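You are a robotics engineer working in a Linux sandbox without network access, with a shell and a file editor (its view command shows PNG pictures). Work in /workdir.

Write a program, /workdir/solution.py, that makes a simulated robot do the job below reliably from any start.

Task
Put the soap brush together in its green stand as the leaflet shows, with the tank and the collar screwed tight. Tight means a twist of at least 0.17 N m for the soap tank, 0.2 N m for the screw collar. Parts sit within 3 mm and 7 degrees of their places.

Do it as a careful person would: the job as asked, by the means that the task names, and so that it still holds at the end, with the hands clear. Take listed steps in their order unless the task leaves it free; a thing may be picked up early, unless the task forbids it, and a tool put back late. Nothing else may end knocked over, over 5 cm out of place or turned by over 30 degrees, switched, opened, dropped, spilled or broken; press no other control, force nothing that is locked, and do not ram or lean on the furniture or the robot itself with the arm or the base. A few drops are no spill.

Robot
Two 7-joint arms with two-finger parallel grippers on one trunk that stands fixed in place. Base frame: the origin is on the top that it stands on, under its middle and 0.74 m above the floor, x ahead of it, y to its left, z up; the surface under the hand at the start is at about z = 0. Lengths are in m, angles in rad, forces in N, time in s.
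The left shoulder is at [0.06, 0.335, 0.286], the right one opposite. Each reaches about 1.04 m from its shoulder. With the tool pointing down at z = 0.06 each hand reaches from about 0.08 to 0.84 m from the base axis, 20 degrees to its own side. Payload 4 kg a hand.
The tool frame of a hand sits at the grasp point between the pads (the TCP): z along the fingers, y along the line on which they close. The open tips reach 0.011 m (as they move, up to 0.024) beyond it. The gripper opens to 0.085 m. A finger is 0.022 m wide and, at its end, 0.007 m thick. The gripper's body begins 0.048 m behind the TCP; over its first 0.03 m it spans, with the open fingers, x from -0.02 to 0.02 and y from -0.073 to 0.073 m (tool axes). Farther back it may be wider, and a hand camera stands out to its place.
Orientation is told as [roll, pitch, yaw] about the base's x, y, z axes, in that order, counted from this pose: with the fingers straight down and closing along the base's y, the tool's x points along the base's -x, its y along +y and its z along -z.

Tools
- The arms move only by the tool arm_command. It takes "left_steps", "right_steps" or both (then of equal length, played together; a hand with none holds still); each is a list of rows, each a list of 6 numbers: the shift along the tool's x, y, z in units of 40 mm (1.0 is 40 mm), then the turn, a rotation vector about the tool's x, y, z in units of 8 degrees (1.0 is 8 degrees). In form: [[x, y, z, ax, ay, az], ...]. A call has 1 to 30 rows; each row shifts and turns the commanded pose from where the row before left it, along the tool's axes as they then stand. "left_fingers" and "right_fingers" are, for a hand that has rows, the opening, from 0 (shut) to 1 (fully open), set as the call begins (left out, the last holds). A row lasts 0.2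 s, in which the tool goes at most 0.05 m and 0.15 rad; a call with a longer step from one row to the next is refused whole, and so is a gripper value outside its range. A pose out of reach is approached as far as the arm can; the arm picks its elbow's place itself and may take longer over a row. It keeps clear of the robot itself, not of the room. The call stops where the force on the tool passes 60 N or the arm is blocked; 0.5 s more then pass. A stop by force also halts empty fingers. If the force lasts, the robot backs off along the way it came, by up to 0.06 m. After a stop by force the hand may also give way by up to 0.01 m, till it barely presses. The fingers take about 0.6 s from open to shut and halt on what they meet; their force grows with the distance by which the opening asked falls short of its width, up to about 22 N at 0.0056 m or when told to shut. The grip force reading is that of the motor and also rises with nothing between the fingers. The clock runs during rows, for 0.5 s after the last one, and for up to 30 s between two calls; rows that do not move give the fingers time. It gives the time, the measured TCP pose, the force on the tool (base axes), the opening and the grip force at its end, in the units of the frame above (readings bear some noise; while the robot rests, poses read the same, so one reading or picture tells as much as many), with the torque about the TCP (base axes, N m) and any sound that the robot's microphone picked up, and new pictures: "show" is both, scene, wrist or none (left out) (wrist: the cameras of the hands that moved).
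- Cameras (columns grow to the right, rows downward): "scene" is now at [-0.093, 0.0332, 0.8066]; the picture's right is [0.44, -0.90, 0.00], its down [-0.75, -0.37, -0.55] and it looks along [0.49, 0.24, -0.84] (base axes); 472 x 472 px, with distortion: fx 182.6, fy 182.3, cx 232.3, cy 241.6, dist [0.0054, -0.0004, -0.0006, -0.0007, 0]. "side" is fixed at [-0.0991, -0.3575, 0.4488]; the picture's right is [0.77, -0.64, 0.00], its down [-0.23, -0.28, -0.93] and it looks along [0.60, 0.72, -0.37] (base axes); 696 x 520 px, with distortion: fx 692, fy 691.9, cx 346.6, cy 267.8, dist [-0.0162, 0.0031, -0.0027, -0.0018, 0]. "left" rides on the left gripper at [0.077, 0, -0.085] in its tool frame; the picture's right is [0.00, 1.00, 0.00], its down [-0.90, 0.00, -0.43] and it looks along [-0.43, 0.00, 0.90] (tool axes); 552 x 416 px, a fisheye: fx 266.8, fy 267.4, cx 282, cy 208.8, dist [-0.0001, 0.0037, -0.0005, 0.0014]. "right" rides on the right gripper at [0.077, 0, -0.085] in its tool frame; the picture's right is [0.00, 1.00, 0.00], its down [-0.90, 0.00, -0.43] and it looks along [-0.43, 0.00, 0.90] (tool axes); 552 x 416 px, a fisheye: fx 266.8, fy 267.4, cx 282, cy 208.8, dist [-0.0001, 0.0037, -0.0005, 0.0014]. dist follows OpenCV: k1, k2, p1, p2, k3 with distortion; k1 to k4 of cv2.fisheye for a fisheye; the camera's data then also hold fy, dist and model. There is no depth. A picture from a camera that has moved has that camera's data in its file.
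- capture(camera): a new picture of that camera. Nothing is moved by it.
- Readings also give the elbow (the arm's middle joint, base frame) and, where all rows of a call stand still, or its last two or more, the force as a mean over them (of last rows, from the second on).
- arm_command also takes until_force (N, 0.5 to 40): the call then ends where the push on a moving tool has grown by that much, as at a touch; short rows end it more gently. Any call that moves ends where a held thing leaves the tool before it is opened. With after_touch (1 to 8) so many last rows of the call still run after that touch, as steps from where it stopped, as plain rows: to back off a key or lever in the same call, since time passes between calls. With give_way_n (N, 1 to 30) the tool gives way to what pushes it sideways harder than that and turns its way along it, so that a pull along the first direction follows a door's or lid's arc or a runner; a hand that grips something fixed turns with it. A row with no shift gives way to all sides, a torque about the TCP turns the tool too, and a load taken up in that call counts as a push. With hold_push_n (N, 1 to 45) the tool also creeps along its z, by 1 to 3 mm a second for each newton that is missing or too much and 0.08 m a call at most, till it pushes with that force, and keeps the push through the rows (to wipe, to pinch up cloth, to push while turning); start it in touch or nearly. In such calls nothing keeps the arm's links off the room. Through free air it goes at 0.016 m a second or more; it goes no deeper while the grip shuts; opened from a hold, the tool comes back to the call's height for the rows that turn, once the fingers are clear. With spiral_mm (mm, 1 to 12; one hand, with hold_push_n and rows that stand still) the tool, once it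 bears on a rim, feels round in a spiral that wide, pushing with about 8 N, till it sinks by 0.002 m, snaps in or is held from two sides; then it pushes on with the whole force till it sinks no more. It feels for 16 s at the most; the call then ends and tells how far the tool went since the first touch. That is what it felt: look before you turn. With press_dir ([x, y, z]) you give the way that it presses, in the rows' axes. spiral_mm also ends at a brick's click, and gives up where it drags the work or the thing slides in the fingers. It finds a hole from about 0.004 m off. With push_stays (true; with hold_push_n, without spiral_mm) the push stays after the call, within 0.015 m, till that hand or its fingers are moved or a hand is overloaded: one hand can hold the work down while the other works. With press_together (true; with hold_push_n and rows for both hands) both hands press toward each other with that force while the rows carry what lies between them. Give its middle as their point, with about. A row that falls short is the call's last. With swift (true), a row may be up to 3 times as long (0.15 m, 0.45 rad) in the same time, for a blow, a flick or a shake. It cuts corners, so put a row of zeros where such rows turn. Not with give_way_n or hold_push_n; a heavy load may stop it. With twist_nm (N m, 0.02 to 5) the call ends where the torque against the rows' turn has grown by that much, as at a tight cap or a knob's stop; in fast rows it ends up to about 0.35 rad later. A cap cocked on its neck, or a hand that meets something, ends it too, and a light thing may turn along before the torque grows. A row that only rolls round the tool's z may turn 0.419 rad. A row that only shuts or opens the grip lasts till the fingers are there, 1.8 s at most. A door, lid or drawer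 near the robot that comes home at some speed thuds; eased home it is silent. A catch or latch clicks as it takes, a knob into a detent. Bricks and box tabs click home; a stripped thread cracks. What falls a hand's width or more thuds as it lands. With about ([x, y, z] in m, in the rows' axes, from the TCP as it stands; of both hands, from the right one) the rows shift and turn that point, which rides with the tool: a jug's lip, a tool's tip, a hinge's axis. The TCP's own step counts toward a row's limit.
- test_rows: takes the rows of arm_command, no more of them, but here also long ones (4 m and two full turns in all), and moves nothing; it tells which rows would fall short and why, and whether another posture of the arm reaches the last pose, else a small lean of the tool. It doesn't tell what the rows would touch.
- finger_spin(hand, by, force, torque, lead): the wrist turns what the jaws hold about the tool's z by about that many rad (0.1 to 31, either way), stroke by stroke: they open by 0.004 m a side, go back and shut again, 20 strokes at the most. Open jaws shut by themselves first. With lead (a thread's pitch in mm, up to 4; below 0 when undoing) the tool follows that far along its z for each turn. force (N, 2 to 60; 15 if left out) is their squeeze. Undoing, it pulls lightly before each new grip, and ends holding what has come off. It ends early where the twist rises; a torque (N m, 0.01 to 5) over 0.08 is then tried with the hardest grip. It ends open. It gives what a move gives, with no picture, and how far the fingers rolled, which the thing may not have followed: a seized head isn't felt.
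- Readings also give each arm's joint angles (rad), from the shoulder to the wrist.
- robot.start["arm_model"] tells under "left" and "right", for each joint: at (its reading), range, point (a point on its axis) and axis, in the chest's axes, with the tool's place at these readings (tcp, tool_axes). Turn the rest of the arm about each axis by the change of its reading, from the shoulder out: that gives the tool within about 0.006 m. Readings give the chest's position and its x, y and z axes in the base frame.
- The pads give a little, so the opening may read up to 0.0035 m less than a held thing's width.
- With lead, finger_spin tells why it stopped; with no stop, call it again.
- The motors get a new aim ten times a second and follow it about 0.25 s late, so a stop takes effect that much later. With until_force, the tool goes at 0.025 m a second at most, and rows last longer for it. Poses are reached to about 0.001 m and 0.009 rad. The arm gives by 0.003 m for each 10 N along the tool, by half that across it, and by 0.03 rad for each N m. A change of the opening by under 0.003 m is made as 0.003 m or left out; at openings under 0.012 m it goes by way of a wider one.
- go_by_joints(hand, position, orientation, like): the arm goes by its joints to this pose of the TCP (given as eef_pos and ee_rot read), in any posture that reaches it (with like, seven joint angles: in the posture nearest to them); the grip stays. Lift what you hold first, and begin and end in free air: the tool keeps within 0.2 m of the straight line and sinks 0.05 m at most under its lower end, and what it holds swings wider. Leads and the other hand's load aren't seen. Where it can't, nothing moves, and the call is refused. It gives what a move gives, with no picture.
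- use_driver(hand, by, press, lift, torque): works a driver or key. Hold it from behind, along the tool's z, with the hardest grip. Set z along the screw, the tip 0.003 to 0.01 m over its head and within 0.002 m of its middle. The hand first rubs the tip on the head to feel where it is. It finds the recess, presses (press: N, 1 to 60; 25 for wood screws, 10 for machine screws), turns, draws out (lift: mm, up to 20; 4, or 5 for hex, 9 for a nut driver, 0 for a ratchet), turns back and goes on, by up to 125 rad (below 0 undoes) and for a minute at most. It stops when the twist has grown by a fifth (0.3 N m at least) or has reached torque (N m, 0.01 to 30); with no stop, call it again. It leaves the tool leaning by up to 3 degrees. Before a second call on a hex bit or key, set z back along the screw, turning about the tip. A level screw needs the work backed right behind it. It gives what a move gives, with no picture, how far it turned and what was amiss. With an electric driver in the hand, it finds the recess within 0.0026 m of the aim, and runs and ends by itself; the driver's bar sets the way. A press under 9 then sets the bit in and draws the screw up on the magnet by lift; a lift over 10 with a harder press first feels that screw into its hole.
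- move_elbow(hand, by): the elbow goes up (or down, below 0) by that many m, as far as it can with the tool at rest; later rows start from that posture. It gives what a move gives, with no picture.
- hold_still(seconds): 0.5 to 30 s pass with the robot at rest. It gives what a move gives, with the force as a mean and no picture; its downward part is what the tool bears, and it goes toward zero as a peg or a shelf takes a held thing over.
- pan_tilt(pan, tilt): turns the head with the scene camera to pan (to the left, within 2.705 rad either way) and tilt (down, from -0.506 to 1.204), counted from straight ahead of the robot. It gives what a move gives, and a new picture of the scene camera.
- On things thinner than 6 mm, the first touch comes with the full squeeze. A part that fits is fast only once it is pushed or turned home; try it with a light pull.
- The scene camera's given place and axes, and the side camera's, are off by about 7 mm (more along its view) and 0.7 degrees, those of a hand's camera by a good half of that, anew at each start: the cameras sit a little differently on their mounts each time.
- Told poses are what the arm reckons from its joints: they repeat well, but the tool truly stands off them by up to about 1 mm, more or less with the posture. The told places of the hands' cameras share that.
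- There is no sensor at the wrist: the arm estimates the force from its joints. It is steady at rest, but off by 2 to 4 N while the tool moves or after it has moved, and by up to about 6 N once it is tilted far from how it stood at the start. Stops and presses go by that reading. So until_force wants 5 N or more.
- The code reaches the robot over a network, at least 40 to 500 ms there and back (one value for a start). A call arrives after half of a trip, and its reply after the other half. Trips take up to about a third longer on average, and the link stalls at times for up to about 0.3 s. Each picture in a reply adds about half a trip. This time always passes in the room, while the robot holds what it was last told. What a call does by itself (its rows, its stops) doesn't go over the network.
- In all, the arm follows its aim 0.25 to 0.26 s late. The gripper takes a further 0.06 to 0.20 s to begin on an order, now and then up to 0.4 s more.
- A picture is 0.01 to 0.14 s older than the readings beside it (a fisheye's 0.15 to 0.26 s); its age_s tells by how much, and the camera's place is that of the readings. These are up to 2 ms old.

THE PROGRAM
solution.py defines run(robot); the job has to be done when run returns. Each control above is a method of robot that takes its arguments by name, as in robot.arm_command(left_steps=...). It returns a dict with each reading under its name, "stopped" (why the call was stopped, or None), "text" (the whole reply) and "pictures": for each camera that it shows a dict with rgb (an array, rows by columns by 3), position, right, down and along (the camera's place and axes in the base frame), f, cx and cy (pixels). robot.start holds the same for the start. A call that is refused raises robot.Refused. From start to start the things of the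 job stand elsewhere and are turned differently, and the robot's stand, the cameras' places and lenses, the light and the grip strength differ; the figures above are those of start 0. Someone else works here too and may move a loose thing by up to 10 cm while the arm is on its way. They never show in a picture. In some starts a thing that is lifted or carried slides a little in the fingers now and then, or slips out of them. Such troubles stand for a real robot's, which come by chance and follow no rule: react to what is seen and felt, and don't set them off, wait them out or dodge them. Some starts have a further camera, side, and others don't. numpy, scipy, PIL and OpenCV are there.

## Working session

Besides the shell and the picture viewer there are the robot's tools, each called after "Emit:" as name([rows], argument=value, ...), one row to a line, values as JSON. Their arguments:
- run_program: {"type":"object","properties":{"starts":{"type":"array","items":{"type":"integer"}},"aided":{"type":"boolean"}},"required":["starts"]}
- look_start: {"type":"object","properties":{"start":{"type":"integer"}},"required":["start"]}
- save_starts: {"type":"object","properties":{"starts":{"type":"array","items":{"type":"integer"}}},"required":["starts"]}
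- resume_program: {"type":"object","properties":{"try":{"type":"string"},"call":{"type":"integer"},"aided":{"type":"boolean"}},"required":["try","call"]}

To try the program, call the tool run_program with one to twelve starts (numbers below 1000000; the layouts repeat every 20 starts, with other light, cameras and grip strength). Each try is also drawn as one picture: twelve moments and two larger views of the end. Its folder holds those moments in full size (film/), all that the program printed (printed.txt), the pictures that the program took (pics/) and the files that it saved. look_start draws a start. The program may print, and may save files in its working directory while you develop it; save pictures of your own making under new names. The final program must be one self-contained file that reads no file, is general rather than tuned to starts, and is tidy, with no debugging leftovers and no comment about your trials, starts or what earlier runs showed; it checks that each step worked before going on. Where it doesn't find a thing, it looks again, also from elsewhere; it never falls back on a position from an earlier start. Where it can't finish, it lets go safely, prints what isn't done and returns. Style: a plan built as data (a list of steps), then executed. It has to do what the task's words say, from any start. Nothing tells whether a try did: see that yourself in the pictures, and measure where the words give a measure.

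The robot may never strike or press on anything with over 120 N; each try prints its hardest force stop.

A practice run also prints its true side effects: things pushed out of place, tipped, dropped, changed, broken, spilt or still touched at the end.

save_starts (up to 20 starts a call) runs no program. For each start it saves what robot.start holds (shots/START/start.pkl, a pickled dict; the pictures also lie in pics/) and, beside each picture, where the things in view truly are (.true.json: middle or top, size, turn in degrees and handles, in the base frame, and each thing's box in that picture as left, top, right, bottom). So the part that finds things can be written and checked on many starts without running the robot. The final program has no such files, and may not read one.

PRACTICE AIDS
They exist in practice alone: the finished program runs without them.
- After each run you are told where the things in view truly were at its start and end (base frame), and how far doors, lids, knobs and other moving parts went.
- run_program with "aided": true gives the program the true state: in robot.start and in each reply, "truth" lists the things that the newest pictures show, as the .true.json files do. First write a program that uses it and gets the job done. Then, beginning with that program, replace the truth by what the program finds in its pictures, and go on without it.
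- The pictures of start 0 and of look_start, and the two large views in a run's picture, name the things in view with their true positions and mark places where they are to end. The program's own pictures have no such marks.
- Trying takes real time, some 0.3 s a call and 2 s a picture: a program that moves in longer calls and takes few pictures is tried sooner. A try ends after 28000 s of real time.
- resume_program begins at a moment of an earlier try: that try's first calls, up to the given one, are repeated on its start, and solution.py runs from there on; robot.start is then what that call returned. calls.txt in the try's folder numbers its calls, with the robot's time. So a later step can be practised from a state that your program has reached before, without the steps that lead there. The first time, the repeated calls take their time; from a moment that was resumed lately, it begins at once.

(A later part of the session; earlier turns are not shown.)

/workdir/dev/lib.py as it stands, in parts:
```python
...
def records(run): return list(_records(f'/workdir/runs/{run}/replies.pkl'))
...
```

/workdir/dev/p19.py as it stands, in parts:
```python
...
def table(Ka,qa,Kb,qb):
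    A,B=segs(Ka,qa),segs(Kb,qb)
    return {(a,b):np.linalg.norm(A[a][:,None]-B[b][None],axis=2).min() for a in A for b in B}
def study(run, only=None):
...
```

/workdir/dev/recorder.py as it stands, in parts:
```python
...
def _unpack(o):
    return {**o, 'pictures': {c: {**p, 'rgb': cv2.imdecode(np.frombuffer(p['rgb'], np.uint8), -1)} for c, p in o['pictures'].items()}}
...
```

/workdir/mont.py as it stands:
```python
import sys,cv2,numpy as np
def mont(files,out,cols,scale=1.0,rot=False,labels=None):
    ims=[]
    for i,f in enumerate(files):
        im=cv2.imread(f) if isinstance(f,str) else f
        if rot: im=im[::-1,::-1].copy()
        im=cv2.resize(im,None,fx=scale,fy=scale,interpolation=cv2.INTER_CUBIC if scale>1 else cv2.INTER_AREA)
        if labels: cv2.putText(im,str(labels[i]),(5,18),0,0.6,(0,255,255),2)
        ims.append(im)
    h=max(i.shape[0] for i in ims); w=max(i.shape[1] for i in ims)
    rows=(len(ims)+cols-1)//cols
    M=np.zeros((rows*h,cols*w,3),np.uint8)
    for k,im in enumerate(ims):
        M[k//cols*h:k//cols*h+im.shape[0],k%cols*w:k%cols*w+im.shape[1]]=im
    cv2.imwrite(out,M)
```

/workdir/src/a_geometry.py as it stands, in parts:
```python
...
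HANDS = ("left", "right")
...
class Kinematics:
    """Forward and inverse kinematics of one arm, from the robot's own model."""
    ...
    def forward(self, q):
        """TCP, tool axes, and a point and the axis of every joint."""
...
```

```bash
cd /workdir && cat dev/build.sh dev/lay.py dev/wrap.py dev/recorder.py dev/lib.py dev/mock.py dev/p18.py dev/p19.py; ls runs | tail -20; nproc
```

```text
#!/bin/bash
cd /workdir
if [ "$1" = final ]; then cat src/[a-z]_*.py > solution.py; else cat src/[a-z]_*.py dev/recorder.py dev/wrap.py $1 > solution.py; fi
python -c "import ast;ast.parse(open('/workdir/solution.py').read())"; wc -l solution.py; date

def meddle(R):
    """lays the parts down (and on their heads), and takes surveys and close looks"""
    global PLAN
    def lay(job, part):
        thing = job.things[part]; rig = job.rig
        if not thing.lean:
            opts = [(m, arm, h) for arm in rig.arms for m, h, q in ways(arm, lambda h: pick_poses(thing, h, -0.33), [part])]
            m, arm, h = max(opts, key=lambda o: o[0] - 0.002 * o[1].parked)
            poses = lambda t: pick_poses(t, h, -0.33)
        else:
            opts = [(g, arm) for arm in rig.arms for q, g in [follow(arm, fallen_poses(thing, math.pi, -0.33), [part])] if q]
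            m, arm = max(opts, key=lambda o: o[0]); poses = lambda t: fallen_poses(t, math.pi, -0.33)
        rig.other(arm).park(); job.pick(arm, part, poses)
        job.origin = choose_spot(arm, FLATTEST); job.put_back(arm)
    def looks(job, _):
        job.survey(0.0)
        for part in PARTS[1:]:
            thing = job.things[part]; R.tag = 'close ' + part.name
            try:
                lift = choose_lift(job.rig, thing, []); job.rig.other(lift.arm).park(); P = fallen_poses(thing, lift.bearing, lift.tilt)
                R.note('LIFT', part.name, lift.arm.hand, lift.merit, lift.bearing, lift.tilt, lift.end_tilt, np.round(thing.middle * 1000), thing.lean, thing.heading)
                lift.arm.set_opening(P[0][2]); lift.arm.go(*P[0][:2]); lift.arm.look(); lift.arm.slide(P[1][0] + 0.01 * UP); lift.arm.look(); lift.arm.slide(P[0][0])
            except Trouble as t: R.note('SKIP', t)
    def safe(job, part):
        old = job.things[part]
        try: lay(job, part)
        except Trouble as t:
            R.note('FAILED', t); job.things.setdefault(part, old); job.let_go()
    Job.lay = Job.flip = safe; Job.looks = Job.looks2 = looks
    def check(job, view, target=None):
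        t = job.things[target]; job.things[target] = fit(view, t, 0.02 if t.lean else 0.006)[0]
    Job.check_loose = check
    PLAN = [FIND] + [('lay', p) for p in PARTS[1:]] + [('looks', STAND)] + [('flip', p) for p in (HEAD, TANK, BUTTON, COLLAR, PISTON)] + [('looks2', STAND)]
    globals()['ATTEMPTS'] = 2

_run = run
def run(robot):
    import builtins, traceback
    R = Recorder(robot); g = globals()
    def say(*a): builtins.print(R.n, *a); R.note('PRINT', *a)
    g['print'] = say
    def tagged(name):
        f = getattr(Job, name)
        def call(job, *a):
            R.tag = name + ' ' + ' '.join(x.name for x in a if isinstance(x, Part)); R.note('==', R.tag); R.job = job
            return f(job, *a)
        setattr(Job, name, call)
    for name in ('find', 'review_stack', 'pick', 'insert', 'release', 'put_back', 'screw', 'tighten', 'let_go', 'stand_up'):
        if hasattr(Job, name): tagged(name)
    def noted(owner, name, show):
        f = owner[name] if isinstance(owner, dict) else getattr(owner, name)
        def call(*a):
            out = f(*a); R.note('  #', name, show(out, *a)); return out
        owner.__setitem__(name, call) if isinstance(owner, dict) else setattr(owner, name, call)
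    def err(t):
        x = [x for n, x in R.truth.items() if TRUE[n] is t.part]
        return np.round((t.middle - x[0]['centre']) * 1000, 1) if x else np.round(t.middle * 1000)
    noted(g, 'misfit', lambda o, *a: round(o, 3))
    noted(g, 'choose_grasp', lambda o, *a: (o.arm.hand, round(float(o.merit), 3), o.tilt, round(float(o.pick_heading), 2), round(float(o.place_heading), 2)))
    noted(g, 'choose_hold', lambda o, *a: (o.holder.hand, round(float(o.merit), 3), round(float(o.heading), 2), o.holder_posture.round(2).tolist()))
    noted(Job, 'fit_stacked', lambda o, *a: '%s %s %.2f %.2f' % (o[0].part.name, err(o[0]), o[1], o[2]))
    noted(Job, 'sight', lambda o, job, *a: ' '.join('%s%s' % (p.name.split()[-1], err(t)) for p, t in job.things.items()))
    noted(Job, 'check_loose', lambda o, job, view, target=None: target and err(job.things[target]))
    noted(Job, 'twist', lambda o, job, *a: '%.2f %s' % (o, [round(math.degrees(x)) for x in job.turned.values()]))
    if 'meddle' in g: meddle(R)
    try: _run(R)
    except Exception: say(traceback.format_exc()[-1500:])
    say('t=%.0f wall=%.0f' % (R.last['time_s'], _time.time() - R.t0))


# ---- development only: records calls and pictures, and replays them on a resume
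import pickle, time as _time, os as _os
TRUE = dict(zip(["brush stand","bristle head","soap valve","pump spring","pump piston","soap tank","pump button","screw collar"], PARTS))
def _pack(o):
    return {**o, 'pictures': {c: {**p, 'rgb': cv2.imencode('.png', p['rgb'])[1].tobytes()} for c, p in (o.get('pictures') or {}).items()}}
def _unpack(o):
    return {**o, 'pictures': {c: {**p, 'rgb': cv2.imdecode(np.frombuffer(p['rgb'], np.uint8), -1)} for c, p in o['pictures'].items()}}
def _records(path):
    with open(path, 'rb') as f:
        while True:
            try: yield pickle.load(f)
            except EOFError: return
class Recorder:
    def __init__(s, robot, replay=None):
        s.r = robot; s.start = robot.start; s.Refused = robot.Refused; s.n = 0; s.t0 = _time.time()
        s.log = open('log.txt', 'w', buffering=1); s.out = open('replies.pkl', 'wb'); s.truth = {}; s.tag = ''; s.seen = {}; s.old = []
        if replay or s.start.get('time_s') != 0:
            run, call = replay or open('/workdir/dev/resume.txt').read().split()
            s.old = [x for x in _records('/workdir/runs/%s/replies.pkl' % run) if x['n'] <= int(call)]
            s.start = _unpack(s.old.pop(0)['reply'])
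        s.last = s.start; s.note_truth(s.start)
        pickle.dump(dict(n=0, name='start', reply=_pack(s.start)), s.out)
    def note(s, *a): s.log.write(" ".join(map(str, a)) + "\n")
    def note_truth(s, o):
        for x in o.get('truth') or []:
            if x['name'] in TRUE: s.truth[x['name']] = x
    def changes(s):
        out = []
        for n, x in s.truth.items():
            now = (*[round(v * 1000) for v in x['centre']], round(x['yaw']), x['tilt'])
            if s.seen.get(n) != now: out.append('%s%s' % (n.split()[1], str(now).replace(' ', ''))); s.seen[n] = now
        return ' '.join(out)
    def __getattr__(s, name):
        def call(**k):
            s.n += 1
            try:
                if s.old:
                    x = s.old.pop(0); assert x['name'] == name, ('replay differs', s.n, name, x['name'])
                    if x['reply'] is None: raise s.Refused('replayed')
                    o = _unpack(x['reply'])
                else: o = getattr(s.r, name)(**k)
            except s.Refused as e:
                pickle.dump(dict(n=s.n, name=name, args=k, reply=None), s.out); s.note(s.n, name, 'REFUSED', e); raise
            s.note_truth(o)
            if 'time_s' in o: s.last = o
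            pickle.dump(dict(n=s.n, name=name, args=k, tag=s.tag, reply=_pack(o), truth=dict(s.truth), readings={a: b for a, b in s.last.items() if a.startswith(HANDS)}), s.out); s.out.flush()
            if name == 'capture': s.note(s.n, 'PIC', k['camera'], s.tag, 'wall %.0f' % (_time.time() - s.t0), s.changes())
            elif 'time_s' in o:
                h = k.get('hand') or ('left' if 'left_steps' in k else 'right')
                opts = ' '.join('%s=%.3g' % (a.split('_')[-1], b) for a, b in k.items() if isinstance(b, (int, float)))
                extra = [l for l in o['text'].split('\n') if l and not l.startswith(('stopped', 'left_', 'right_', 'chest', 'head', 'time', 'left joints', 'right joints'))]
                s.note(s.n, 't%.0f' % o['time_s'], name[:3], h[0], len(k.get(h + '_steps', ())), opts, *np.round(np.array(o[h + '_eef_pos']) * 1000, 1), 'r', *o[h + '_ee_rot'], 'F', *o[h + '_wrist_force'], 'Tz', o[h + '_torque'][2], 'w', o[h + '_width'], o[h + '_finger_force'], 'q3', o[h + '_joint angles'][2], ('STOP ' + o['stopped'][8:].split('; the commanded')[0].replace('the force on the tool changed by as much as was asked', 'force')) if o['stopped'] else '', extra or '', s.changes())
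            return o
        return call
import glob, pickle, sys, os
sys.path.insert(0, '/workdir')
from mont import mont
for f in sorted(glob.glob('/workdir/src/[a-z]_*.py')):
    exec(compile(open(f).read(), f, 'exec'))
TRUE = dict(zip(["brush stand","bristle head","soap valve","pump spring","pump piston","soap tank","pump button","screw collar"], PARTS))
def true_things(t):
    return {TRUE[x['name']]: standing(TRUE[x['name']], x['centre'], x['foot_top_z'][0]) for x in (t or []) if x['name'] in TRUE}
def survey_views(s):
    S = pickle.load(open(f'/workdir/runs/020_start{s}/survey.pkl', 'rb'))
    V = []; T = {}; C = {}
    for x in S:
        T.update(true_things(x['truth']))
        if x['hand'] == 'scene': continue
        p, R = np.array(x['pos']), axes_from_angles(x['rot']); v = View(x['pic'], C.setdefault(x['hand'], Camera(x['pic'], p, R)), p, R, 0.0851)
        v.rgb = x['pic']['rgb']; v.hand = x['hand']; V.append(v)
    return V, T
SS = [0,1,2,4,5,7,8,10,12,14,15,17]
def height_picture(room, things):
    im = cv2.applyColorMap((room.heights / 0.28 * 255).astype(np.uint8), cv2.COLORMAP_TURBO)
    im = cv2.resize(im, None, fx=3, fy=3, interpolation=cv2.INTER_NEAREST)
    for t in things:
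        cv2.circle(im, (int((t.foot[1] - room.Y[0]) / room.CELL * 3 + 1.5), int((t.foot[0] - room.X[0]) / room.CELL * 3 + 1.5)), int(t.part.radius / room.CELL * 3), (255, 255, 255), 1)
    return im[::-1, ::-1].copy()
exec(open('/workdir/dev/recorder.py').read())
def records(run): return list(_records(f'/workdir/runs/{run}/replies.pkl'))
def rec_view(x, C):
    h = x['args']['camera']; r = x['readings']; pic = _unpack(x['reply'])['pictures'][h]
    p, R = np.array(r[h + '_eef_pos']), axes_from_angles(r[h + '_ee_rot'])
    v = View(pic, C.setdefault(h, Camera(pic, p, R)), p, R, r[h + '_width'])
    v.rgb = pic['rgb']; v.hand = h; v.tag = x['tag']; v.n = x['n']; v.truth = {TRUE[n]: t for n, t in x['truth'].items()}; v.width = r[h + '_width']
    return v
def true_thing(part, x):
    return Thing(part, np.array(x['centre']) - UP * part.height / 2, UP)
def crop(v, point, half, scale, draw=None):
    c = np.round(v.project(np.array(point))).astype(int)
    im = cv2.copyMakeBorder(v.rgb[..., ::-1].copy(), 400, 400, 400, 400, cv2.BORDER_CONSTANT)
    c = np.clip(c, -200, 700)
    im = im[c[1] + 400 - half:c[1] + 400 + half, c[0] + 400 - half:c[0] + 400 + half]
    im = cv2.resize(im, None, fx=scale, fy=scale, interpolation=cv2.INTER_CUBIC)
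    for pts, col in draw or ():
        for p in (pts - c + half + 0.5) * scale - 0.5:
            cv2.circle(im, (int(round(p[0])), int(round(p[1]))), 1, col, -1)
    return im
def best_offset(sk, reach, step=1.0):
    g=np.arange(-reach,reach+1e-6,step); G=np.dstack(np.meshgrid(g,g)).reshape(-1,2)
    o=G[np.argmax(sk.strength(sk.pixels+G[:,None]))]
    for st in (0.4,0.12):
        g=np.arange(-3,4)*st; G=o+np.dstack(np.meshgrid(g,g)).reshape(-1,2)
        o=G[np.argmax(sk.strength(sk.pixels+G[:,None]))]
    return o, sk.agreement((sk.pixels+o)[None])[0]
import time
def run_survey(run):
    C={}; R=[x for x in records(run) if x['name']=='capture']; V=[rec_view(x, C) for x in R[:10]]
    return V,{p:true_thing(p,t) for p,t in V[-1].truth.items()}
LAY={s:f'026_start{s}' for s in (1,2,3,7)}; LAY.update({s%20:f'027_start{s}' for s in (6,9,11,13,16,18,19,32)})
def all_surveys():
    for s in range(20):
        yield (s,*(run_survey(LAY[s]) if s in LAY else survey_views(s)))
def do_survey(V):
    ground=table_grid((0.05,0.7),(-0.35,0.65),SCAN_STEP)
    calibrate(V,[])
    F=search(V,[p for p in PARTS if p.radius>0.012],[],ground,0.01)
    calibrate(V,list(F.values()))
    F.update(search(V,[p for p in PARTS if p not in F],list(F.values()),ground,0.004))
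    return F
exec(open('/workdir/dev/lib.py').read())
class Mock:
    class Refused(Exception): pass
    def __init__(s, layout):
        s.start = pickle.load(open(f'/workdir/shots/{layout}/start.pkl','rb'))
        s.K = {h: Kinematics(s.start, h) for h in HANDS}; s.q = {h: np.array(s.start[h+'_joint angles']) for h in HANDS}
        s.w = {h: 0.085 for h in HANDS}; s.cmd = {h: s.K[h].forward(s.q[h])[:2] for h in HANDS}; s.t = 0; s.grab = 0; s.calls = 0; s.pics = 0
    def reply(s):
        o = {'stopped': None, 'time_s': s.t}; s.t += 0.3; s.calls += 1
        for h in HANDS:
            p, R = s.K[h].forward(s.q[h])[:2]
            o.update({h+'_eef_pos': p, h+'_ee_rot': angles_from_axes(R), h+'_joint angles': s.q[h], h+'_width': s.w[h], h+'_torque': np.zeros(3), h+'_wrist_force': np.zeros(3)})
        return o
    def go_by_joints(s, hand, position, orientation, like):
        o = [h for h in HANDS if h != hand][0]; sp = lambda h, q: link_spheres(s.K[h].forward(q)[2], s.K[h].forward(q)[0])
        g = min(gap_between(sp(hand, q), sp(o, s.q[o])) for q in np.linspace(s.q[hand], like, 6))
        if g < 0.005: print('close arms', hand, round(g, 3))
        d = np.abs(np.array(like) - s.q[hand]); s.t += 1.4 + 2.2 * d.max()
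        s.q[hand] = np.array(like); s.cmd[hand] = s.K[hand].forward(s.q[hand])[:2]; return s.reply()
    def arm_command(s, **k):
        h = 'left' if 'left_steps' in k else 'right'; p, R = s.cmd[h]
        if h + '_fingers' in k:
            w = k[h + '_fingers'] * 0.085; s.t += 0.6
            s.w[h] = (HEAD if R[2, 2] > -0.5 and s.grab.thread else s.grab).width * MM if w < 0.019 else w
        for r in np.array(k[h + '_steps']):
            assert np.linalg.norm(r[:3]) * 0.04 <= 0.05 and np.linalg.norm(r[3:]) * ROW_TURN <= 0.15, r
            p = p + R @ r[:3] * 0.04; R = R @ Rotation.from_rotvec(r[3:] * ROW_TURN).as_matrix()
            s.t += max(0.2, np.linalg.norm(r[:3]) * 0.04 / 0.025 if 'until_force' in k else 0)
            q = s.K[h].refine(p, R, s.q[h])
            if q is not None and s.K[h].margin(q) > 0: s.q[h] = q
        s.t += 0.5; s.cmd[h] = p, R; return s.reply()
    def hold_still(s, seconds): s.t += seconds; return s.reply()
def mock_run(layout, rooms, edit=None, verbose=True):
    global choose_grasp, choose_hold
    M = Mock(layout); heights, field, feet = rooms[layout]; notes = []
    def look(arm): M.pics += 1; M.t += 0.5
    def find(job, _):
        job.survey(0.0); job.rig.room = Room.__new__(Room); job.rig.room.field = field.astype(np.float32)
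        job.things.update({p: standing(p, f) for p, f in zip(PARTS, feet) if p not in job.stack[1:]})
        if edit: edit(job)
    Arm.look = look; Job.find = find; Job.locate_stack = lambda *a: None; Job.check_loose = lambda *a: None; Job.check_load = lambda *a: None
    Job.shows_seated = lambda *a: True; Job.feels = lambda job, *a: job.turned[M.grab] > 12.4
    g0, h0, r0 = choose_grasp, choose_hold, Arm.route
    def g(rig, thing, *a): M.grab = thing.part; x = g0(rig, thing, *a); notes.append('%s%s%.0f' % (x.arm.hand[0], '' if not x.tilt else '(%.2f)' % x.tilt, x.merit * 1000)); return x
    def h(rig, part, *a): x = h0(rig, part, *a); notes.append('HOLD-%s%.0f/q3=%.1f,q5=%.1f,s%.1f' % (x.holder.hand[0], x.merit * 1000, x.holder_posture[2], x.holder_posture[4], x.stroke)); return x
    def r(arm, goal):
        st = r0(arm, goal)
        if len(st) > 5: notes.append('hops%d' % len(st))
        return st
    choose_grasp, choose_hold, Arm.route = g, h, r
    t0 = time.time()
    try: run(M)
    finally: choose_grasp, choose_hold, Arm.route = g0, h0, r0
    print(layout, 't=%.0f' % M.t, 'calls', M.calls, 'pics', M.pics, 'cpu %.0f' % (time.time() - t0), *notes)
if __name__ == '__main__':
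    rooms = pickle.load(open(sys.argv[1], 'rb'))
    for l in map(int, sys.argv[2:]): mock_run(l, rooms)
exec(open('/workdir/dev/mock.py').read().split("if __name__")[0])
rooms=pickle.load(open('dev/rooms.pkl','rb'))
def setup(l,part=TANK):
    M=Mock(l); job=Job(M); heights,field,feet=rooms[l]; rig=job.rig
    rig.room=Room.__new__(Room); rig.room.field=field.astype(np.float32)
    job.things.update({p:standing(p,f) for p,f in zip(PARTS,feet)})
    for p in PARTS[1:PARTS.index(part)+1]: job.done.add(('fit',p))
    job.restack(feet[0]); return M,job,rig
def rolled(K,pose,q,rolls):
    out={0:q}
    for sg in (1,-1):
        p=q
        for r in rolls:
            for t in (0.5,1):
                if p is not None: p=p.copy(); p[2]+=sg*0.15; p=K.refine(*pose,p)
            if p is None: break
            out[sg*r]=p
    return out
if __name__=='__main__':
  for l in map(int,sys.argv[1:]):
    M,job,rig=setup(l); xy=job.things[STAND].foot; top=top_of(rig,job.stack); res=[]
    for holder,heading in product(rig.arms,np.arange(36)*math.pi/18):
        turner=rig.other(holder); tp=turner_pose(TANK,xy,heading,STROKE/2); hp=holder_poses(xy,top,heading)[-1][:2]
        Ts=[(r,q) for q0 in turner.kinematics.postures(*tp)[:1] for r,q in rolled(turner.kinematics,tp,q0,(0.3,0.6)).items() if turner.kinematics.margin(q)>0.1 and abs(q[6])<2.45]
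        Hs=[(r,q) for q0 in holder.kinematics.postures(*hp) for r,q in rolled(holder.kinematics,hp,q0,(0.3,0.6,0.9,1.2)).items() if holder.kinematics.margin(q)>0.1]
        Ts=[(r,q,B,rig.clearance(B,job.stack)) for r,q in Ts for B in [turner.spheres(q,0.066)]]
        for r,q in Hs:
            A=holder.spheres(q,0.085); a=rig.clearance(A,job.stack)
            for r2,q2,B,b in Ts:
                c=min(gap_between(A[:10],B),gap_between(A,B[:10]))
                res.append((min(a,b,c),holder.hand,round(heading,2),r,r2,a,b,c,q.round(1).tolist(),round(q2[6],1)))
    print(l,xy.round(2))
    for f in (lambda x:x[3]==0 and x[4]==0,lambda x:abs(x[3])<0.7 and abs(x[4])<0.4,lambda x:True):
        x=max(filter(f,res),key=lambda x:min(x[0],0.03)-0.004*abs(x[3])-0.004*abs(x[4])-0.001*abs(x[8][4]),default=None)
        if x: print('   ',*x[1:5],np.round(np.array(x[5:8])*1000),*x[8:])
exec(open('/workdir/dev/lib.py').read())
np.set_printoptions(precision=2, suppress=True, linewidth=200)
def segs(K,q):
    tcp,ax,J,_=K.forward(q)
    return {'up':np.linspace(J[1],J[3],30),'fore':np.linspace(J[3],J[5],30),'wr':np.linspace(J[5],J[5]+(tcp-J[5])*0.55,15),'hand':np.linspace(J[5]+(tcp-J[5])*0.55,tcp,15)}
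def table(Ka,qa,Kb,qb):
    A,B=segs(Ka,qa),segs(Kb,qb)
    return {(a,b):np.linalg.norm(A[a][:,None]-B[b][None],axis=2).min() for a in A for b in B}
def study(run, only=None):
    R = records(run); last=None
    start=_unpack(R[0]['reply']); Ks={h:Kinematics(start,h) for h in HANDS}
    last={'readings':start}
    for x in R[1:]:
        if x['name']=='go_by_joints':
            h=x['args']['hand']; o=[k for k in HANDS if k!=h][0]; q0=np.array(last['readings'][h+'_joint angles']); q1=np.array(x['args']['like']); qo=np.array(last['readings'][o+'_joint angles'])
            T=[table(Ks[h],q,Ks[o],qo) for q in np.linspace(q0,q1,8)]
            M={k:min(t[k] for t in T) for k in T[0]}
            best=sorted(M,key=M.get)[:3]
            if x['reply'] is None or M[best[0]]<0.22: print(run,x['n'],h,'REFUSED' if x['reply'] is None else 'ok',*['%s-%s %.3f(end %.3f)'%(*k,M[k],T[-1][k]) for k in best])
        if x['reply'] is not None: last=x
for r in sorted(os.listdir('runs')):
    if os.path.exists(f'runs/{r}/replies.pkl'):
        try: study(r)
        except Exception as e: print(r,e)
027_start16
027_start18
027_start19
027_start32
027_start6
027_start9
028_start21
028_start22
029_start21
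029_start22
030_start42
030_start48
030_start51
030_start52
030_start54
030_start57
031_start46
031_start56
032_start46
032_start56
2
```

```bash
cd /workdir && sed -n 1,200p runs/032_start56/log.txt | cut -c1-260 | sed -n 28,62p; python - <<'E'
exec(open('/workdir/dev/lib.py').read())
np.set_printoptions(precision=2, suppress=True, linewidth=200)
R=records('032_start56')
for x in R[30:40]:
    if x['name']=='go_by_joints':
        print(x['n'], x['args']['hand'], np.array(x['args']['position']), np.array(x['args']['like']), None if x['reply'] is None else np.array(x['readings']['left_joint angles']), None if x['reply'] is None else np.array(x['readings']['right_joint angles']))
E
```

```text
== pick bristle head
26 t50 arm l 2 fingers=0.934 329.8 170.2 299.7 r 0.0 0.0 1.576 F -1.1 0.4 2.1 Tz -0.02 w 0.0793 0.2 q3 -0.082   
27 t54 go_ l 0  280.2 146.8 117.1 r 0.003 -0.328 2.355 F -1.5 0.0 4.1 Tz 0.13 w 0.0793 0.3 q3 -0.019   
28 PIC left pick bristle head wall 61 
29 t55 arm l 3 fingers=0.934 280.6 145.9 69.6 r 0.003 -0.33 2.355 F -1.1 0.5 3.9 Tz 0.02 w 0.0793 0.1 q3 -0.019   
30 PIC left pick bristle head wall 63 
31 t58 arm l 2 force=8 fingers=0.793 280.8 145.2 40.1 r 0.003 -0.33 2.355 F -1.2 0.2 2.9 Tz 0.17 w 0.0673 0.1 q3 -0.017   
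32 t59 arm l 2 fingers=0 280.9 145.0 40.5 r 0.003 -0.328 2.355 F -1.1 0.4 2.9 Tz 0.18 w 0.0535 34.9 q3 -0.017   
33 t60 arm l 2  280.5 145.9 115.5 r 0.004 -0.327 2.355 F -1.4 2.9 3.8 Tz -0.07 w 0.0535 35.0 q3 -0.03   head(275,152,94,-173,0)
== put_back 
34 t63 go_ l 0  280.4 145.6 279.6 r 0.004 -0.328 2.354 F -1.7 1.4 2.9 Tz -0.05 w 0.0535 34.5 q3 -0.049   head(275,152,258,-173,0)
35 t66 go_ l 0  282.8 -103.7 254.7 r 0.415 0.183 2.487 F -1.1 0.0 2.7 Tz 0.11 w 0.0535 34.7 q3 -0.089   head(281,-113,235,-164,37)
36 t69 go_ l 0  346.4 -234.1 288.5 r 0.749 0.427 3.04 F 0.3 -0.3 0.2 Tz 0.04 w 0.0535 34.6 q3 -0.049   head(352,-250,274,-140,60)
37 go_by_joints REFUSED it found no way there; nothing moved
PRINT Setback: it found no way there; nothing moved.
== let_go 
== put_back 
38 go_by_joints REFUSED it found no way there; nothing moved
== find 
39 t70 arm l 2 fingers=1 346.5 -234.0 288.5 r 0.749 0.427 3.04 F 0.4 -0.2 0.4 Tz 0.02 w 0.0853 0.0 q3 -0.049  ['heard: thud, thud'] head(418,-365,27,17,87)
40 t74 go_ l 0  437.6 36.8 303.6 r 0.52 -0.11 -2.505 F 0.0 0.9 0.9 Tz -0.03 w 0.0853 0.1 q3 0.007   
41 t78 go_ l 0  329.9 359.9 320.4 r -0.002 0.003 -1.239 F -1.0 -0.3 2.3 Tz -0.03 w 0.0853 0.0 q3 0.021   
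42 PIC left find  wall 81 
43 t80 go_ l 0  363.1 488.6 335.5 r -0.004 0.0 -1.494 F -0.9 0.0 1.9 Tz 0.0 w 0.0853 0.0 q3 0.04   
44 t83 go_ l 0  330.0 640.1 339.9 r -0.002 0.002 -1.742 F -1.7 1.7 0.7 Tz 0.19 w 0.0853 0.1 q3 0.005   
45 PIC left find  wall 86 
46 t86 go_ r 0  407.4 -317.7 330.8 r 0.012 0.005 -3.11 F 0.7 0.1 1.7 Tz 0.01 w 0.0853 0.1 q3 0.049   
47 t90 go_ r 0  385.4 -120.8 317.0 r 0.011 -0.011 -1.672 F 1.7 -0.5 0.5 Tz 0.1 w 0.0853 0.1 q3 0.014   
48 t93 go_ r 0  250.0 49.9 299.5 r -0.004 0.002 -0.241 F 1.0 -0.5 0.3 Tz 0.17 w 0.0853 0.0 q3 -0.037   
49 PIC right find  wall 94 
50 t98 go_ r 0  330.1 100.1 299.5 r -0.002 0.0 -1.574 F 0.8 -1.4 0.6 Tz 0.12 w 0.0853 0.0 q3 -0.003   
51 PIC right find  wall 97 
52 t102 go_ r 0  550.3 -120.2 350.2 r 0.0 -0.002 -3.139 F 0.0 -1.2 1.1 Tz 0.17 w 0.0853 0.0 q3 0.002   
53 PIC right find  wall 102 
54 t106 go_ r 0  319.8 -49.5 300.1 r -0.002 -0.002 2.246 F -0.4 -0.6 0.3 Tz 0.18 w 0.0853 0.1 q3 0.016   
34 left [0.28 0.15 0.28] [ 0.69  0.23 -0.03  1.74  0.02  1.5   0.06] [ 0.68  0.23 -0.05  1.74  0.03  1.5   0.06] [-0.32 -0.01  0.19  1.76 -0.    1.39 -0.89]
35 left [ 0.28 -0.1   0.26] [ 0.84  0.3  -0.02  1.78 -0.49  0.85  0.12] [ 0.79  0.3  -0.09  1.78 -0.46  0.84  0.09] [-0.32 -0.01  0.19  1.76 -0.    1.39 -0.89]
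36 left [ 0.35 -0.23  0.29] [ 1.    0.37 -0.02  1.83 -1.    0.2   0.17] [ 0.98  0.37 -0.05  1.83 -0.94  0.2   0.11] [-0.32 -0.01  0.19  1.76 -0.    1.39 -0.89]
37 left [ 0.43 -0.19  0.27] [ 1.15  0.44 -0.01  1.88 -1.51 -0.44  0.23] None None
38 left [ 0.4  -0.2   0.21] [ 1.14  0.52 -0.03  1.89 -1.47 -0.36  0.13] None None
```

```bash
cd /workdir && cat > dev/p24.py <<'E'
exec(open('/workdir/dev/p19.py').read().split("for r in sorted")[0])
study('032_start56')
for run in sorted(os.listdir('runs')):
    if not os.path.exists(f'runs/{run}/replies.pkl'): continue
    try: R=records(run)
    except Exception: continue
    if not R or 'reply' not in R[0]: continue
    try: last={'readings':_unpack(R[0]['reply'])}
    except Exception: continue
    for x in R[1:]:
        if x['name']=='go_by_joints' and 'readings' in last:
            h=x['args']['hand']; q0=np.array(last['readings'][h+'_joint angles']); q1=np.array(x['args']['like'])
            if q0[5]*q1[5]<0 or x['reply'] is None or q1[5]<0.25: print(run,x['n'],h,'REFUSED' if x['reply'] is None else 'ok',q0,q1, '' if x['reply'] is None else np.abs(np.array(x['readings'][h+'_joint angles'])-q1).max().round(2))
        if x['reply'] is not None: last=x
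E
python dev/p24.py 2>&1 | tail -70
```

```text
030_start48 326 left ok [-0.25  0.    0.05  2.15  1.6  -0.61 -0.26] [-0.55  0.09 -0.16  2.3   2.14 -0.96 -0.23] 0.06
030_start48 327 left ok [-0.5   0.09 -0.1   2.3   2.13 -0.97 -0.21] [-0.44  0.3  -0.23  2.18  2.46 -1.32 -0.3 ] 0.01
030_start48 328 left ok [-0.43  0.3  -0.22  2.17  2.46 -1.32 -0.3 ] [-0.32  0.52 -0.3   2.05  2.77 -1.68 -0.37] 0.02
030_start48 329 left ok [-0.3   0.52 -0.28  2.05  2.77 -1.68 -0.36] [-0.31  0.83 -0.3   2.1   2.84 -1.33 -0.3 ] 0.04
030_start48 396 left ok [-0.23  0.78 -0.19  2.11  2.8  -1.38 -0.23] [-0.27  0.62 -0.22  2.2   2.32 -0.89 -0.22] 0.02
030_start48 397 left ok [-0.25  0.61 -0.2   2.2   2.32 -0.91 -0.22] [-0.3   0.45 -0.25  2.29  1.85 -0.4  -0.21] 0.03
030_start48 398 left ok [-0.28  0.45 -0.21  2.29  1.84 -0.42 -0.19] [-0.34  0.29 -0.27  2.39  1.37  0.2  -0.19] 0.02
030_start51 164 left ok [-0.72 -0.2  -0.02  1.75  0.86  0.43 -0.65] [-0.7  -0.18 -0.05  1.78  1.26 -0.2  -0.72] 0.06
030_start51 165 left ok [-0.63 -0.18 -0.    1.78  1.25 -0.18 -0.7 ] [-0.71 -0.15 -0.1   1.81  1.64 -0.72 -0.78] 0.05
030_start51 166 left ok [-0.66 -0.15 -0.06  1.81  1.64 -0.72 -0.78] [-0.72 -0.13 -0.16  1.84  2.03 -1.31 -0.85] 0.07
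030_start51 167 left ok [-0.64 -0.13 -0.09  1.85  2.03 -1.29 -0.85] [-0.44  0.33  0.    1.73  2.35 -1.99 -0.75] 0.0
030_start51 168 left ok [-0.44  0.33 -0.    1.74  2.35 -1.99 -0.75] [-0.6   0.57  0.    2.    2.52 -1.61 -0.39] 0.02
030_start51 169 left ok [-0.59  0.57  0.02  2.    2.52 -1.62 -0.37] [-0.77  0.81  0.    2.27  2.7  -1.24 -0.03] 0.04
030_start51 250 left ok [-0.74  0.81  0.05  2.27  2.69 -1.25  0.  ] [-0.74  0.73  0.05  2.28  2.7  -1.32 -0.03] 0.0
030_start51 251 left ok [-0.73  0.73  0.05  2.28  2.7  -1.32 -0.03] [-1.02  0.31  0.14  2.21  2.4  -1.3  -0.12] 0.04
030_start51 252 left ok [-0.99  0.31  0.18  2.21  2.39 -1.31 -0.11] [-0.89  0.3   0.07  2.19  1.81 -0.74 -0.2 ] 0.04
030_start51 253 left ok [-0.85  0.3   0.12  2.19  1.81 -0.75 -0.2 ] [-0.75  0.3   0.01  2.17  1.23 -0.2  -0.27] 0.04
030_start51 254 left ok [-0.78  0.3  -0.03  2.17  1.23 -0.19 -0.27] [-0.62  0.3  -0.06  2.15  0.64  0.38 -0.34] 0.02
030_start51 299 left ok [-0.57 -0.13 -0.02  1.39  1.09  0.52 -0.44] [-0.56 -0.18 -0.    1.48  1.56 -0.2  -0.49] 0.04
030_start51 300 left ok [-0.55 -0.18  0.    1.48  1.52 -0.19 -0.45] [-0.57 -0.23 -0.    1.55  2.01 -0.53 -0.54] 0.02
030_start51 301 left ok [-0.59 -0.23 -0.02  1.55  2.   -0.54 -0.53] [-0.52 -0.05 -0.    1.62  2.12 -1.01 -0.61] 0.01
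030_start51 302 left ok [-0.53 -0.05 -0.01  1.62  2.12 -1.01 -0.61] [-0.48  0.14 -0.    1.68  2.23 -1.5  -0.68] 0.02
030_start51 303 left ok [-0.5   0.13 -0.02  1.68  2.23 -1.49 -0.68] [-0.43  0.32  0.    1.74  2.34 -1.98 -0.75] 0.01
030_start51 304 left ok [-0.45  0.32 -0.01  1.74  2.34 -1.98 -0.75] [-0.6   0.55  0.    2.01  2.52 -1.63 -0.4 ] 0.01
030_start51 305 left ok [-0.6   0.55  0.01  2.01  2.52 -1.63 -0.39] [-0.77  0.77  0.    2.27  2.71 -1.27 -0.04] 0.03
030_start51 396 left ok [-0.75  0.73  0.03  2.28  2.71 -1.31 -0.04] [-0.75  0.58  0.03  2.27  2.72 -1.46 -0.11] 0.01
030_start51 397 left ok [-0.75  0.58  0.04  2.27  2.72 -1.46 -0.11] [-0.66  0.42  0.01  2.28  2.14 -1.02 -0.07] 0.01
030_start51 398 left ok [-0.66  0.42  0.01  2.28  2.14 -1.02 -0.08] [-0.57  0.27 -0.01  2.29  1.55 -0.58 -0.03] 0.02
030_start51 399 left ok [-0.56  0.27 -0.01  2.28  1.57 -0.58 -0.05] [-0.47  0.11 -0.03  2.3   0.97 -0.2   0.  ] 0.05
030_start51 400 left ok [-0.43  0.11  0.02  2.3   0.99 -0.21 -0.02] [-0.6   0.15 -0.02  2.02  0.64  0.38 -0.18] 0.01
032_start46 92 left ok [ 0.84  0.46 -0.07  1.71 -0.94  0.26 -0.18] [ 1.03  0.49 -0.01  1.8  -1.38 -0.34  0.07] 0.03
032_start46 93 left ok [ 1.03  0.49 -0.01  1.8  -1.36 -0.34  0.04] [ 1.17  0.53 -0.    1.89 -1.78 -0.95  0.29] 0.03
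032_start46 94 left ok [ 1.19  0.53  0.02  1.9  -1.78 -0.94  0.28] [ 1.31  0.56  0.    1.98 -2.18 -1.57  0.5 ] 0.01
032_start46 95 left ok [ 1.31  0.56 -0.01  1.99 -2.18 -1.57  0.5 ] [ 1.31  1.09  0.    1.97 -2.12 -1.29  0.08] 0.0
032_start46 100 left ok [ 1.31  1.05 -0.    1.98 -2.12 -1.29  0.09] [ 1.31  0.44 -0.    1.92 -2.18 -1.67  0.65] 0.03
032_start46 101 left ok [ 1.28  0.44 -0.03  1.93 -2.17 -1.68  0.64] [ 1.16  0.32 -0.01  1.97 -2.03 -1.24  0.57] 0.03
032_start46 102 left ok [ 1.14  0.33 -0.04  1.97 -2.03 -1.25  0.56] [ 1.01  0.2  -0.02  2.01 -1.89 -0.81  0.5 ] 0.01
032_start46 103 left ok [ 1.    0.2  -0.04  2.01 -1.89 -0.82  0.5 ] [ 0.99  0.12 -0.13  1.84 -1.5  -0.36  0.34] 0.02
032_start46 104 left ok [ 1.    0.12 -0.12  1.84 -1.51 -0.36  0.36] [ 0.37  0.16 -0.09  1.72 -1.    0.24  0.05] 0.02
032_start46 119 right ok [ 1.22  0.71 -0.03  1.42 -0.27  0.79 -0.88] [ 1.23  0.68 -0.02  1.75 -0.25  0.2  -0.58] 0.01
032_start46 120 right ok [ 1.23  0.68 -0.02  1.75 -0.25  0.2  -0.58] [ 1.24  0.64 -0.01  2.08 -0.23 -0.48 -0.27] 0.01
032_start46 121 right ok [ 1.23  0.64 -0.02  2.08 -0.24 -0.47 -0.26] [ 1.25  0.6   0.    2.41 -0.21 -1.12  0.03] 0.0
032_start46 122 right ok [ 1.25  0.6   0.    2.41 -0.21 -1.11  0.03] [ 1.25  1.08  0.    2.36 -0.19 -1.53 -0.06] 0.01
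032_start46 128 right ok [ 1.24  0.99 -0.02  2.39 -0.19 -1.47 -0.03] [ 1.24  0.6  -0.02  2.41 -0.21 -1.11  0.04] 0.02
032_start46 129 right ok [ 1.23  0.6  -0.03  2.41 -0.22 -1.11  0.05] [ 1.16  0.65 -0.01  2.06 -0.13 -0.42  0.13] 0.01
032_start46 130 right ok [ 1.15  0.65 -0.02  2.06 -0.13 -0.41  0.14] [ 1.08  0.7  -0.01  1.71 -0.04  0.27  0.21] 0.01
032_start46 143 right ok [ 1.14  0.76  0.01  1.39 -0.59  0.51  0.43] [ 1.24  0.75 -0.01  1.59 -0.91 -0.2   0.44] 0.01
032_start46 144 right ok [ 1.24  0.74  0.    1.58 -0.92 -0.19  0.43] [ 1.34  0.73 -0.    1.78 -1.26 -0.65  0.46] 0.01
032_start46 145 right ok [ 1.35  0.73  0.    1.78 -1.27 -0.65  0.45] [ 1.45  0.72  0.    1.98 -1.61 -1.22  0.48] 0.0
032_start46 146 right ok [ 1.46  0.71  0.    1.98 -1.61 -1.22  0.47] [ 1.45  1.07  0.    1.93 -1.5  -1.23  0.14] 0.02
032_start46 152 right ok [ 1.46  1.04  0.01  1.94 -1.51 -1.22  0.16] [ 1.46  0.83  0.01  1.98 -1.57 -1.21  0.34] 0.01
032_start46 153 right ok [ 1.46  0.83  0.    1.98 -1.57 -1.22  0.35] [ 1.37  0.84  0.01  1.75 -1.26 -0.6  -0.12] 0.01
032_start46 154 right ok [ 1.37  0.84  0.    1.74 -1.27 -0.6  -0.11] [ 1.27  0.85  0.01  1.51 -0.96  0.2  -0.58] 0.02
032_start46 312 right ok [ 1.18  0.6  -0.03  1.66 -0.13  0.27  0.01] [ 1.22  0.5  -0.    2.02 -0.2  -0.31  0.06] 0.01
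032_start46 313 right ok [ 1.21  0.5  -0.01  2.02 -0.2  -0.31  0.06] [ 1.25  0.4   0.    2.37 -0.25 -0.88  0.09] 0.01
032_start46 314 right ok [ 1.24  0.4  -0.01  2.37 -0.25 -0.88  0.1 ] [ 1.25  1.08  0.    2.36 -0.19 -1.54 -0.06] 0.02
032_start46 320 right ok [ 1.22  0.96 -0.03  2.4  -0.19 -1.46 -0.02] [ 1.22  0.78 -0.03  2.42 -0.2  -1.3   0.01] 0.01
032_start46 321 right ok [ 1.22  0.78 -0.04  2.42 -0.2  -1.3   0.02] [ 1.12  0.8  -0.02  2.14 -0.2  -0.74 -0.13] 0.02
032_start46 322 right ok [ 1.11  0.8  -0.04  2.14 -0.21 -0.74 -0.11] [ 1.02  0.81 -0.02  1.86 -0.21 -0.2  -0.27] 0.06
032_start46 323 right ok [ 1.    0.81 -0.04  1.87 -0.26 -0.21 -0.2 ] [ 0.92  0.83 -0.01  1.59 -0.21  0.38 -0.41] 0.01
032_start46 371 right ok [ 1.05  0.88 -0.03  1.21 -0.19  0.74 -0.1 ] [ 1.11  0.79 -0.01  1.6  -0.29  0.2  -0.04] 0.04
032_start46 372 right ok [ 1.1   0.79 -0.02  1.6  -0.25  0.2  -0.08] [ 1.16  0.7  -0.    1.99 -0.37 -0.49  0.02] 0.02
032_start46 373 right ok [ 1.17  0.7   0.01  1.99 -0.35 -0.48 -0.01] [ 1.21  0.61  0.    2.38 -0.45 -1.1   0.07] 0.01
032_start46 374 right ok [ 1.21  0.6   0.01  2.38 -0.45 -1.09  0.07] [ 1.21  1.11  0.    2.32 -0.4  -1.5  -0.12] 0.01
032_start46 381 right ok [ 1.22  1.08 -0.    2.33 -0.41 -1.49 -0.11] [ 1.22  0.58 -0.    2.22 -0.72 -0.99  0.36] 0.01
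032_start46 382 right ok [ 1.22  0.58  0.    2.22 -0.73 -0.98  0.37] [ 1.22  0.08 -0.    2.12 -1.03 -0.49  0.83] 0.01
032_start46 383 right ok [ 1.21  0.08 -0.01  2.12 -1.03 -0.48  0.83] [ 0.78  0.06 -0.    1.97 -0.78  0.2   0.4 ] 0.17
032_start56 36 left ok [ 0.79  0.3  -0.09  1.78 -0.46  0.84  0.09] [ 1.    0.37 -0.02  1.83 -1.    0.2   0.17] 0.07
032_start56 37 left REFUSED [ 0.98  0.37 -0.05  1.83 -0.94  0.2   0.11] [ 1.15  0.44 -0.01  1.88 -1.51 -0.44  0.23] 
032_start56 38 left REFUSED [ 0.98  0.37 -0.05  1.83 -0.94  0.2   0.11] [ 1.14  0.52 -0.03  1.89 -1.47 -0.36  0.13] 
```

```bash
cd /workdir && python dev/p24.py 2>&1 | grep -E "REFUSED|^032_start56"; python - <<'E'
exec(open('/workdir/dev/p19.py').read().split("for r in sorted")[0])
R=records('032_start56'); start=_unpack(R[0]['reply']); Ks={h:Kinematics(start,h) for h in HANDS}
x=R[36]; qo=np.array(x['readings']['right_joint angles'])
for q in (np.array(x['readings']['left_joint angles']), np.array(R[37]['args']['like']), np.array(R[38]['args']['like'])):
    T=table(Ks['left'],q,Ks['right'],qo); print({k:round(v,3) for k,v in sorted(T.items(),key=lambda kv:kv[1])[:3]})
    tcp,ax,J,_=Ks['left'].forward(q); print(tcp,J[3],J[5], 'cam', tcp+ax@[0.077,0,-0.085])
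print(Ks['right'].forward(qo)[2][1::2], Ks['right'].forward(qo)[0]); print(Ks['left'].limits, start['pictures']['scene']['position'])
E
```

```text
032_start56 37 left REFUSED hand-hand 0.246(end 0.315) hand-up 0.304(end 0.347) hand-wr 0.306(end 0.368)
032_start56 38 left REFUSED hand-hand 0.248(end 0.318) hand-up 0.304(end 0.332) hand-wr 0.310(end 0.386)
026_start1 237 left REFUSED [ 0.31  0.42 -0.77  2.01 -2.   -0.47  2.06] [ 0.47  0.4  -0.52  1.98 -1.32 -0.03  1.37] 
029_start22 127 right REFUSED [0.73 0.61 0.02 1.16 0.01 1.38 0.12] [ 1.32  0.91  0.    0.88 -0.    1.36  0.63] 
029_start22 158 right REFUSED [0.72 0.59 0.   1.09 0.01 1.47 0.35] [ 1.32  0.88  0.    0.77 -0.    1.49  0.98] 
029_start22 186 right REFUSED [0.73 0.6  0.01 1.18 0.01 1.36 0.12] [ 1.31  0.9   0.    0.88 -0.    1.36  0.63] 
029_start22 215 right REFUSED [0.73 0.59 0.02 1.09 0.01 1.46 0.35] [ 1.32  0.88  0.    0.77 -0.    1.49  0.98] 
029_start22 244 right REFUSED [0.73 0.6  0.02 1.18 0.01 1.36 0.12] [ 1.32  0.9   0.    0.88 -0.    1.36  0.63] 
029_start22 272 right REFUSED [ 0.26  0.24  0.08  1.27 -0.07  1.2   0.17] [0.92 0.74 0.12 0.96 0.06 0.97 1.21] 
029_start22 300 right REFUSED [0.77 0.6  0.04 1.18 0.03 1.36 1.61] [ 1.32  0.91  0.    0.88 -0.    1.36  2.9 ] 
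032_start56 36 left ok [ 0.79  0.3  -0.09  1.78 -0.46  0.84  0.09] [ 1.    0.37 -0.02  1.83 -1.    0.2   0.17] 0.07
032_start56 37 left REFUSED [ 0.98  0.37 -0.05  1.83 -0.94  0.2   0.11] [ 1.15  0.44 -0.01  1.88 -1.51 -0.44  0.23] 
032_start56 38 left REFUSED [ 0.98  0.37 -0.05  1.83 -0.94  0.2   0.11] [ 1.14  0.52 -0.03  1.89 -1.47 -0.36  0.13] 
{('hand', 'hand'): np.float64(0.25), ('hand', 'up'): np.float64(0.304), ('hand', 'wr'): np.float64(0.31)}
[ 0.35 -0.23  0.29] [0.15 0.21 0.68] [ 0.27 -0.01  0.5 ] cam [ 0.4  -0.18  0.38]
{('hand', 'hand'): np.float64(0.315), ('wr', 'up'): np.float64(0.331), ('fore', 'up'): np.float64(0.333)}
[ 0.43 -0.19  0.27] [0.14 0.17 0.67] [ 0.22 -0.05  0.46] cam [ 0.43 -0.11  0.36]
{('hand', 'hand'): np.float64(0.318), ('wr', 'up'): np.float64(0.323), ('fore', 'up'): np.float64(0.326)}
[ 0.4  -0.2   0.21] [0.15 0.14 0.65] [ 0.23 -0.06  0.42] cam [ 0.42 -0.13  0.3 ]
[[ 0.06 -0.33  0.29]
 [ 0.06 -0.33  0.71]
 [ 0.33 -0.48  0.65]] [ 0.33 -0.48  0.34]
[[-3.05  3.05]
 [-2.2   2.2 ]
 [-3.05  3.05]
 [ 0.03  2.53]
 [-3.05  3.05]
 [-2.04  2.04]
 [-3.05  3.05]] [-0.09  0.01  0.8 ]
```

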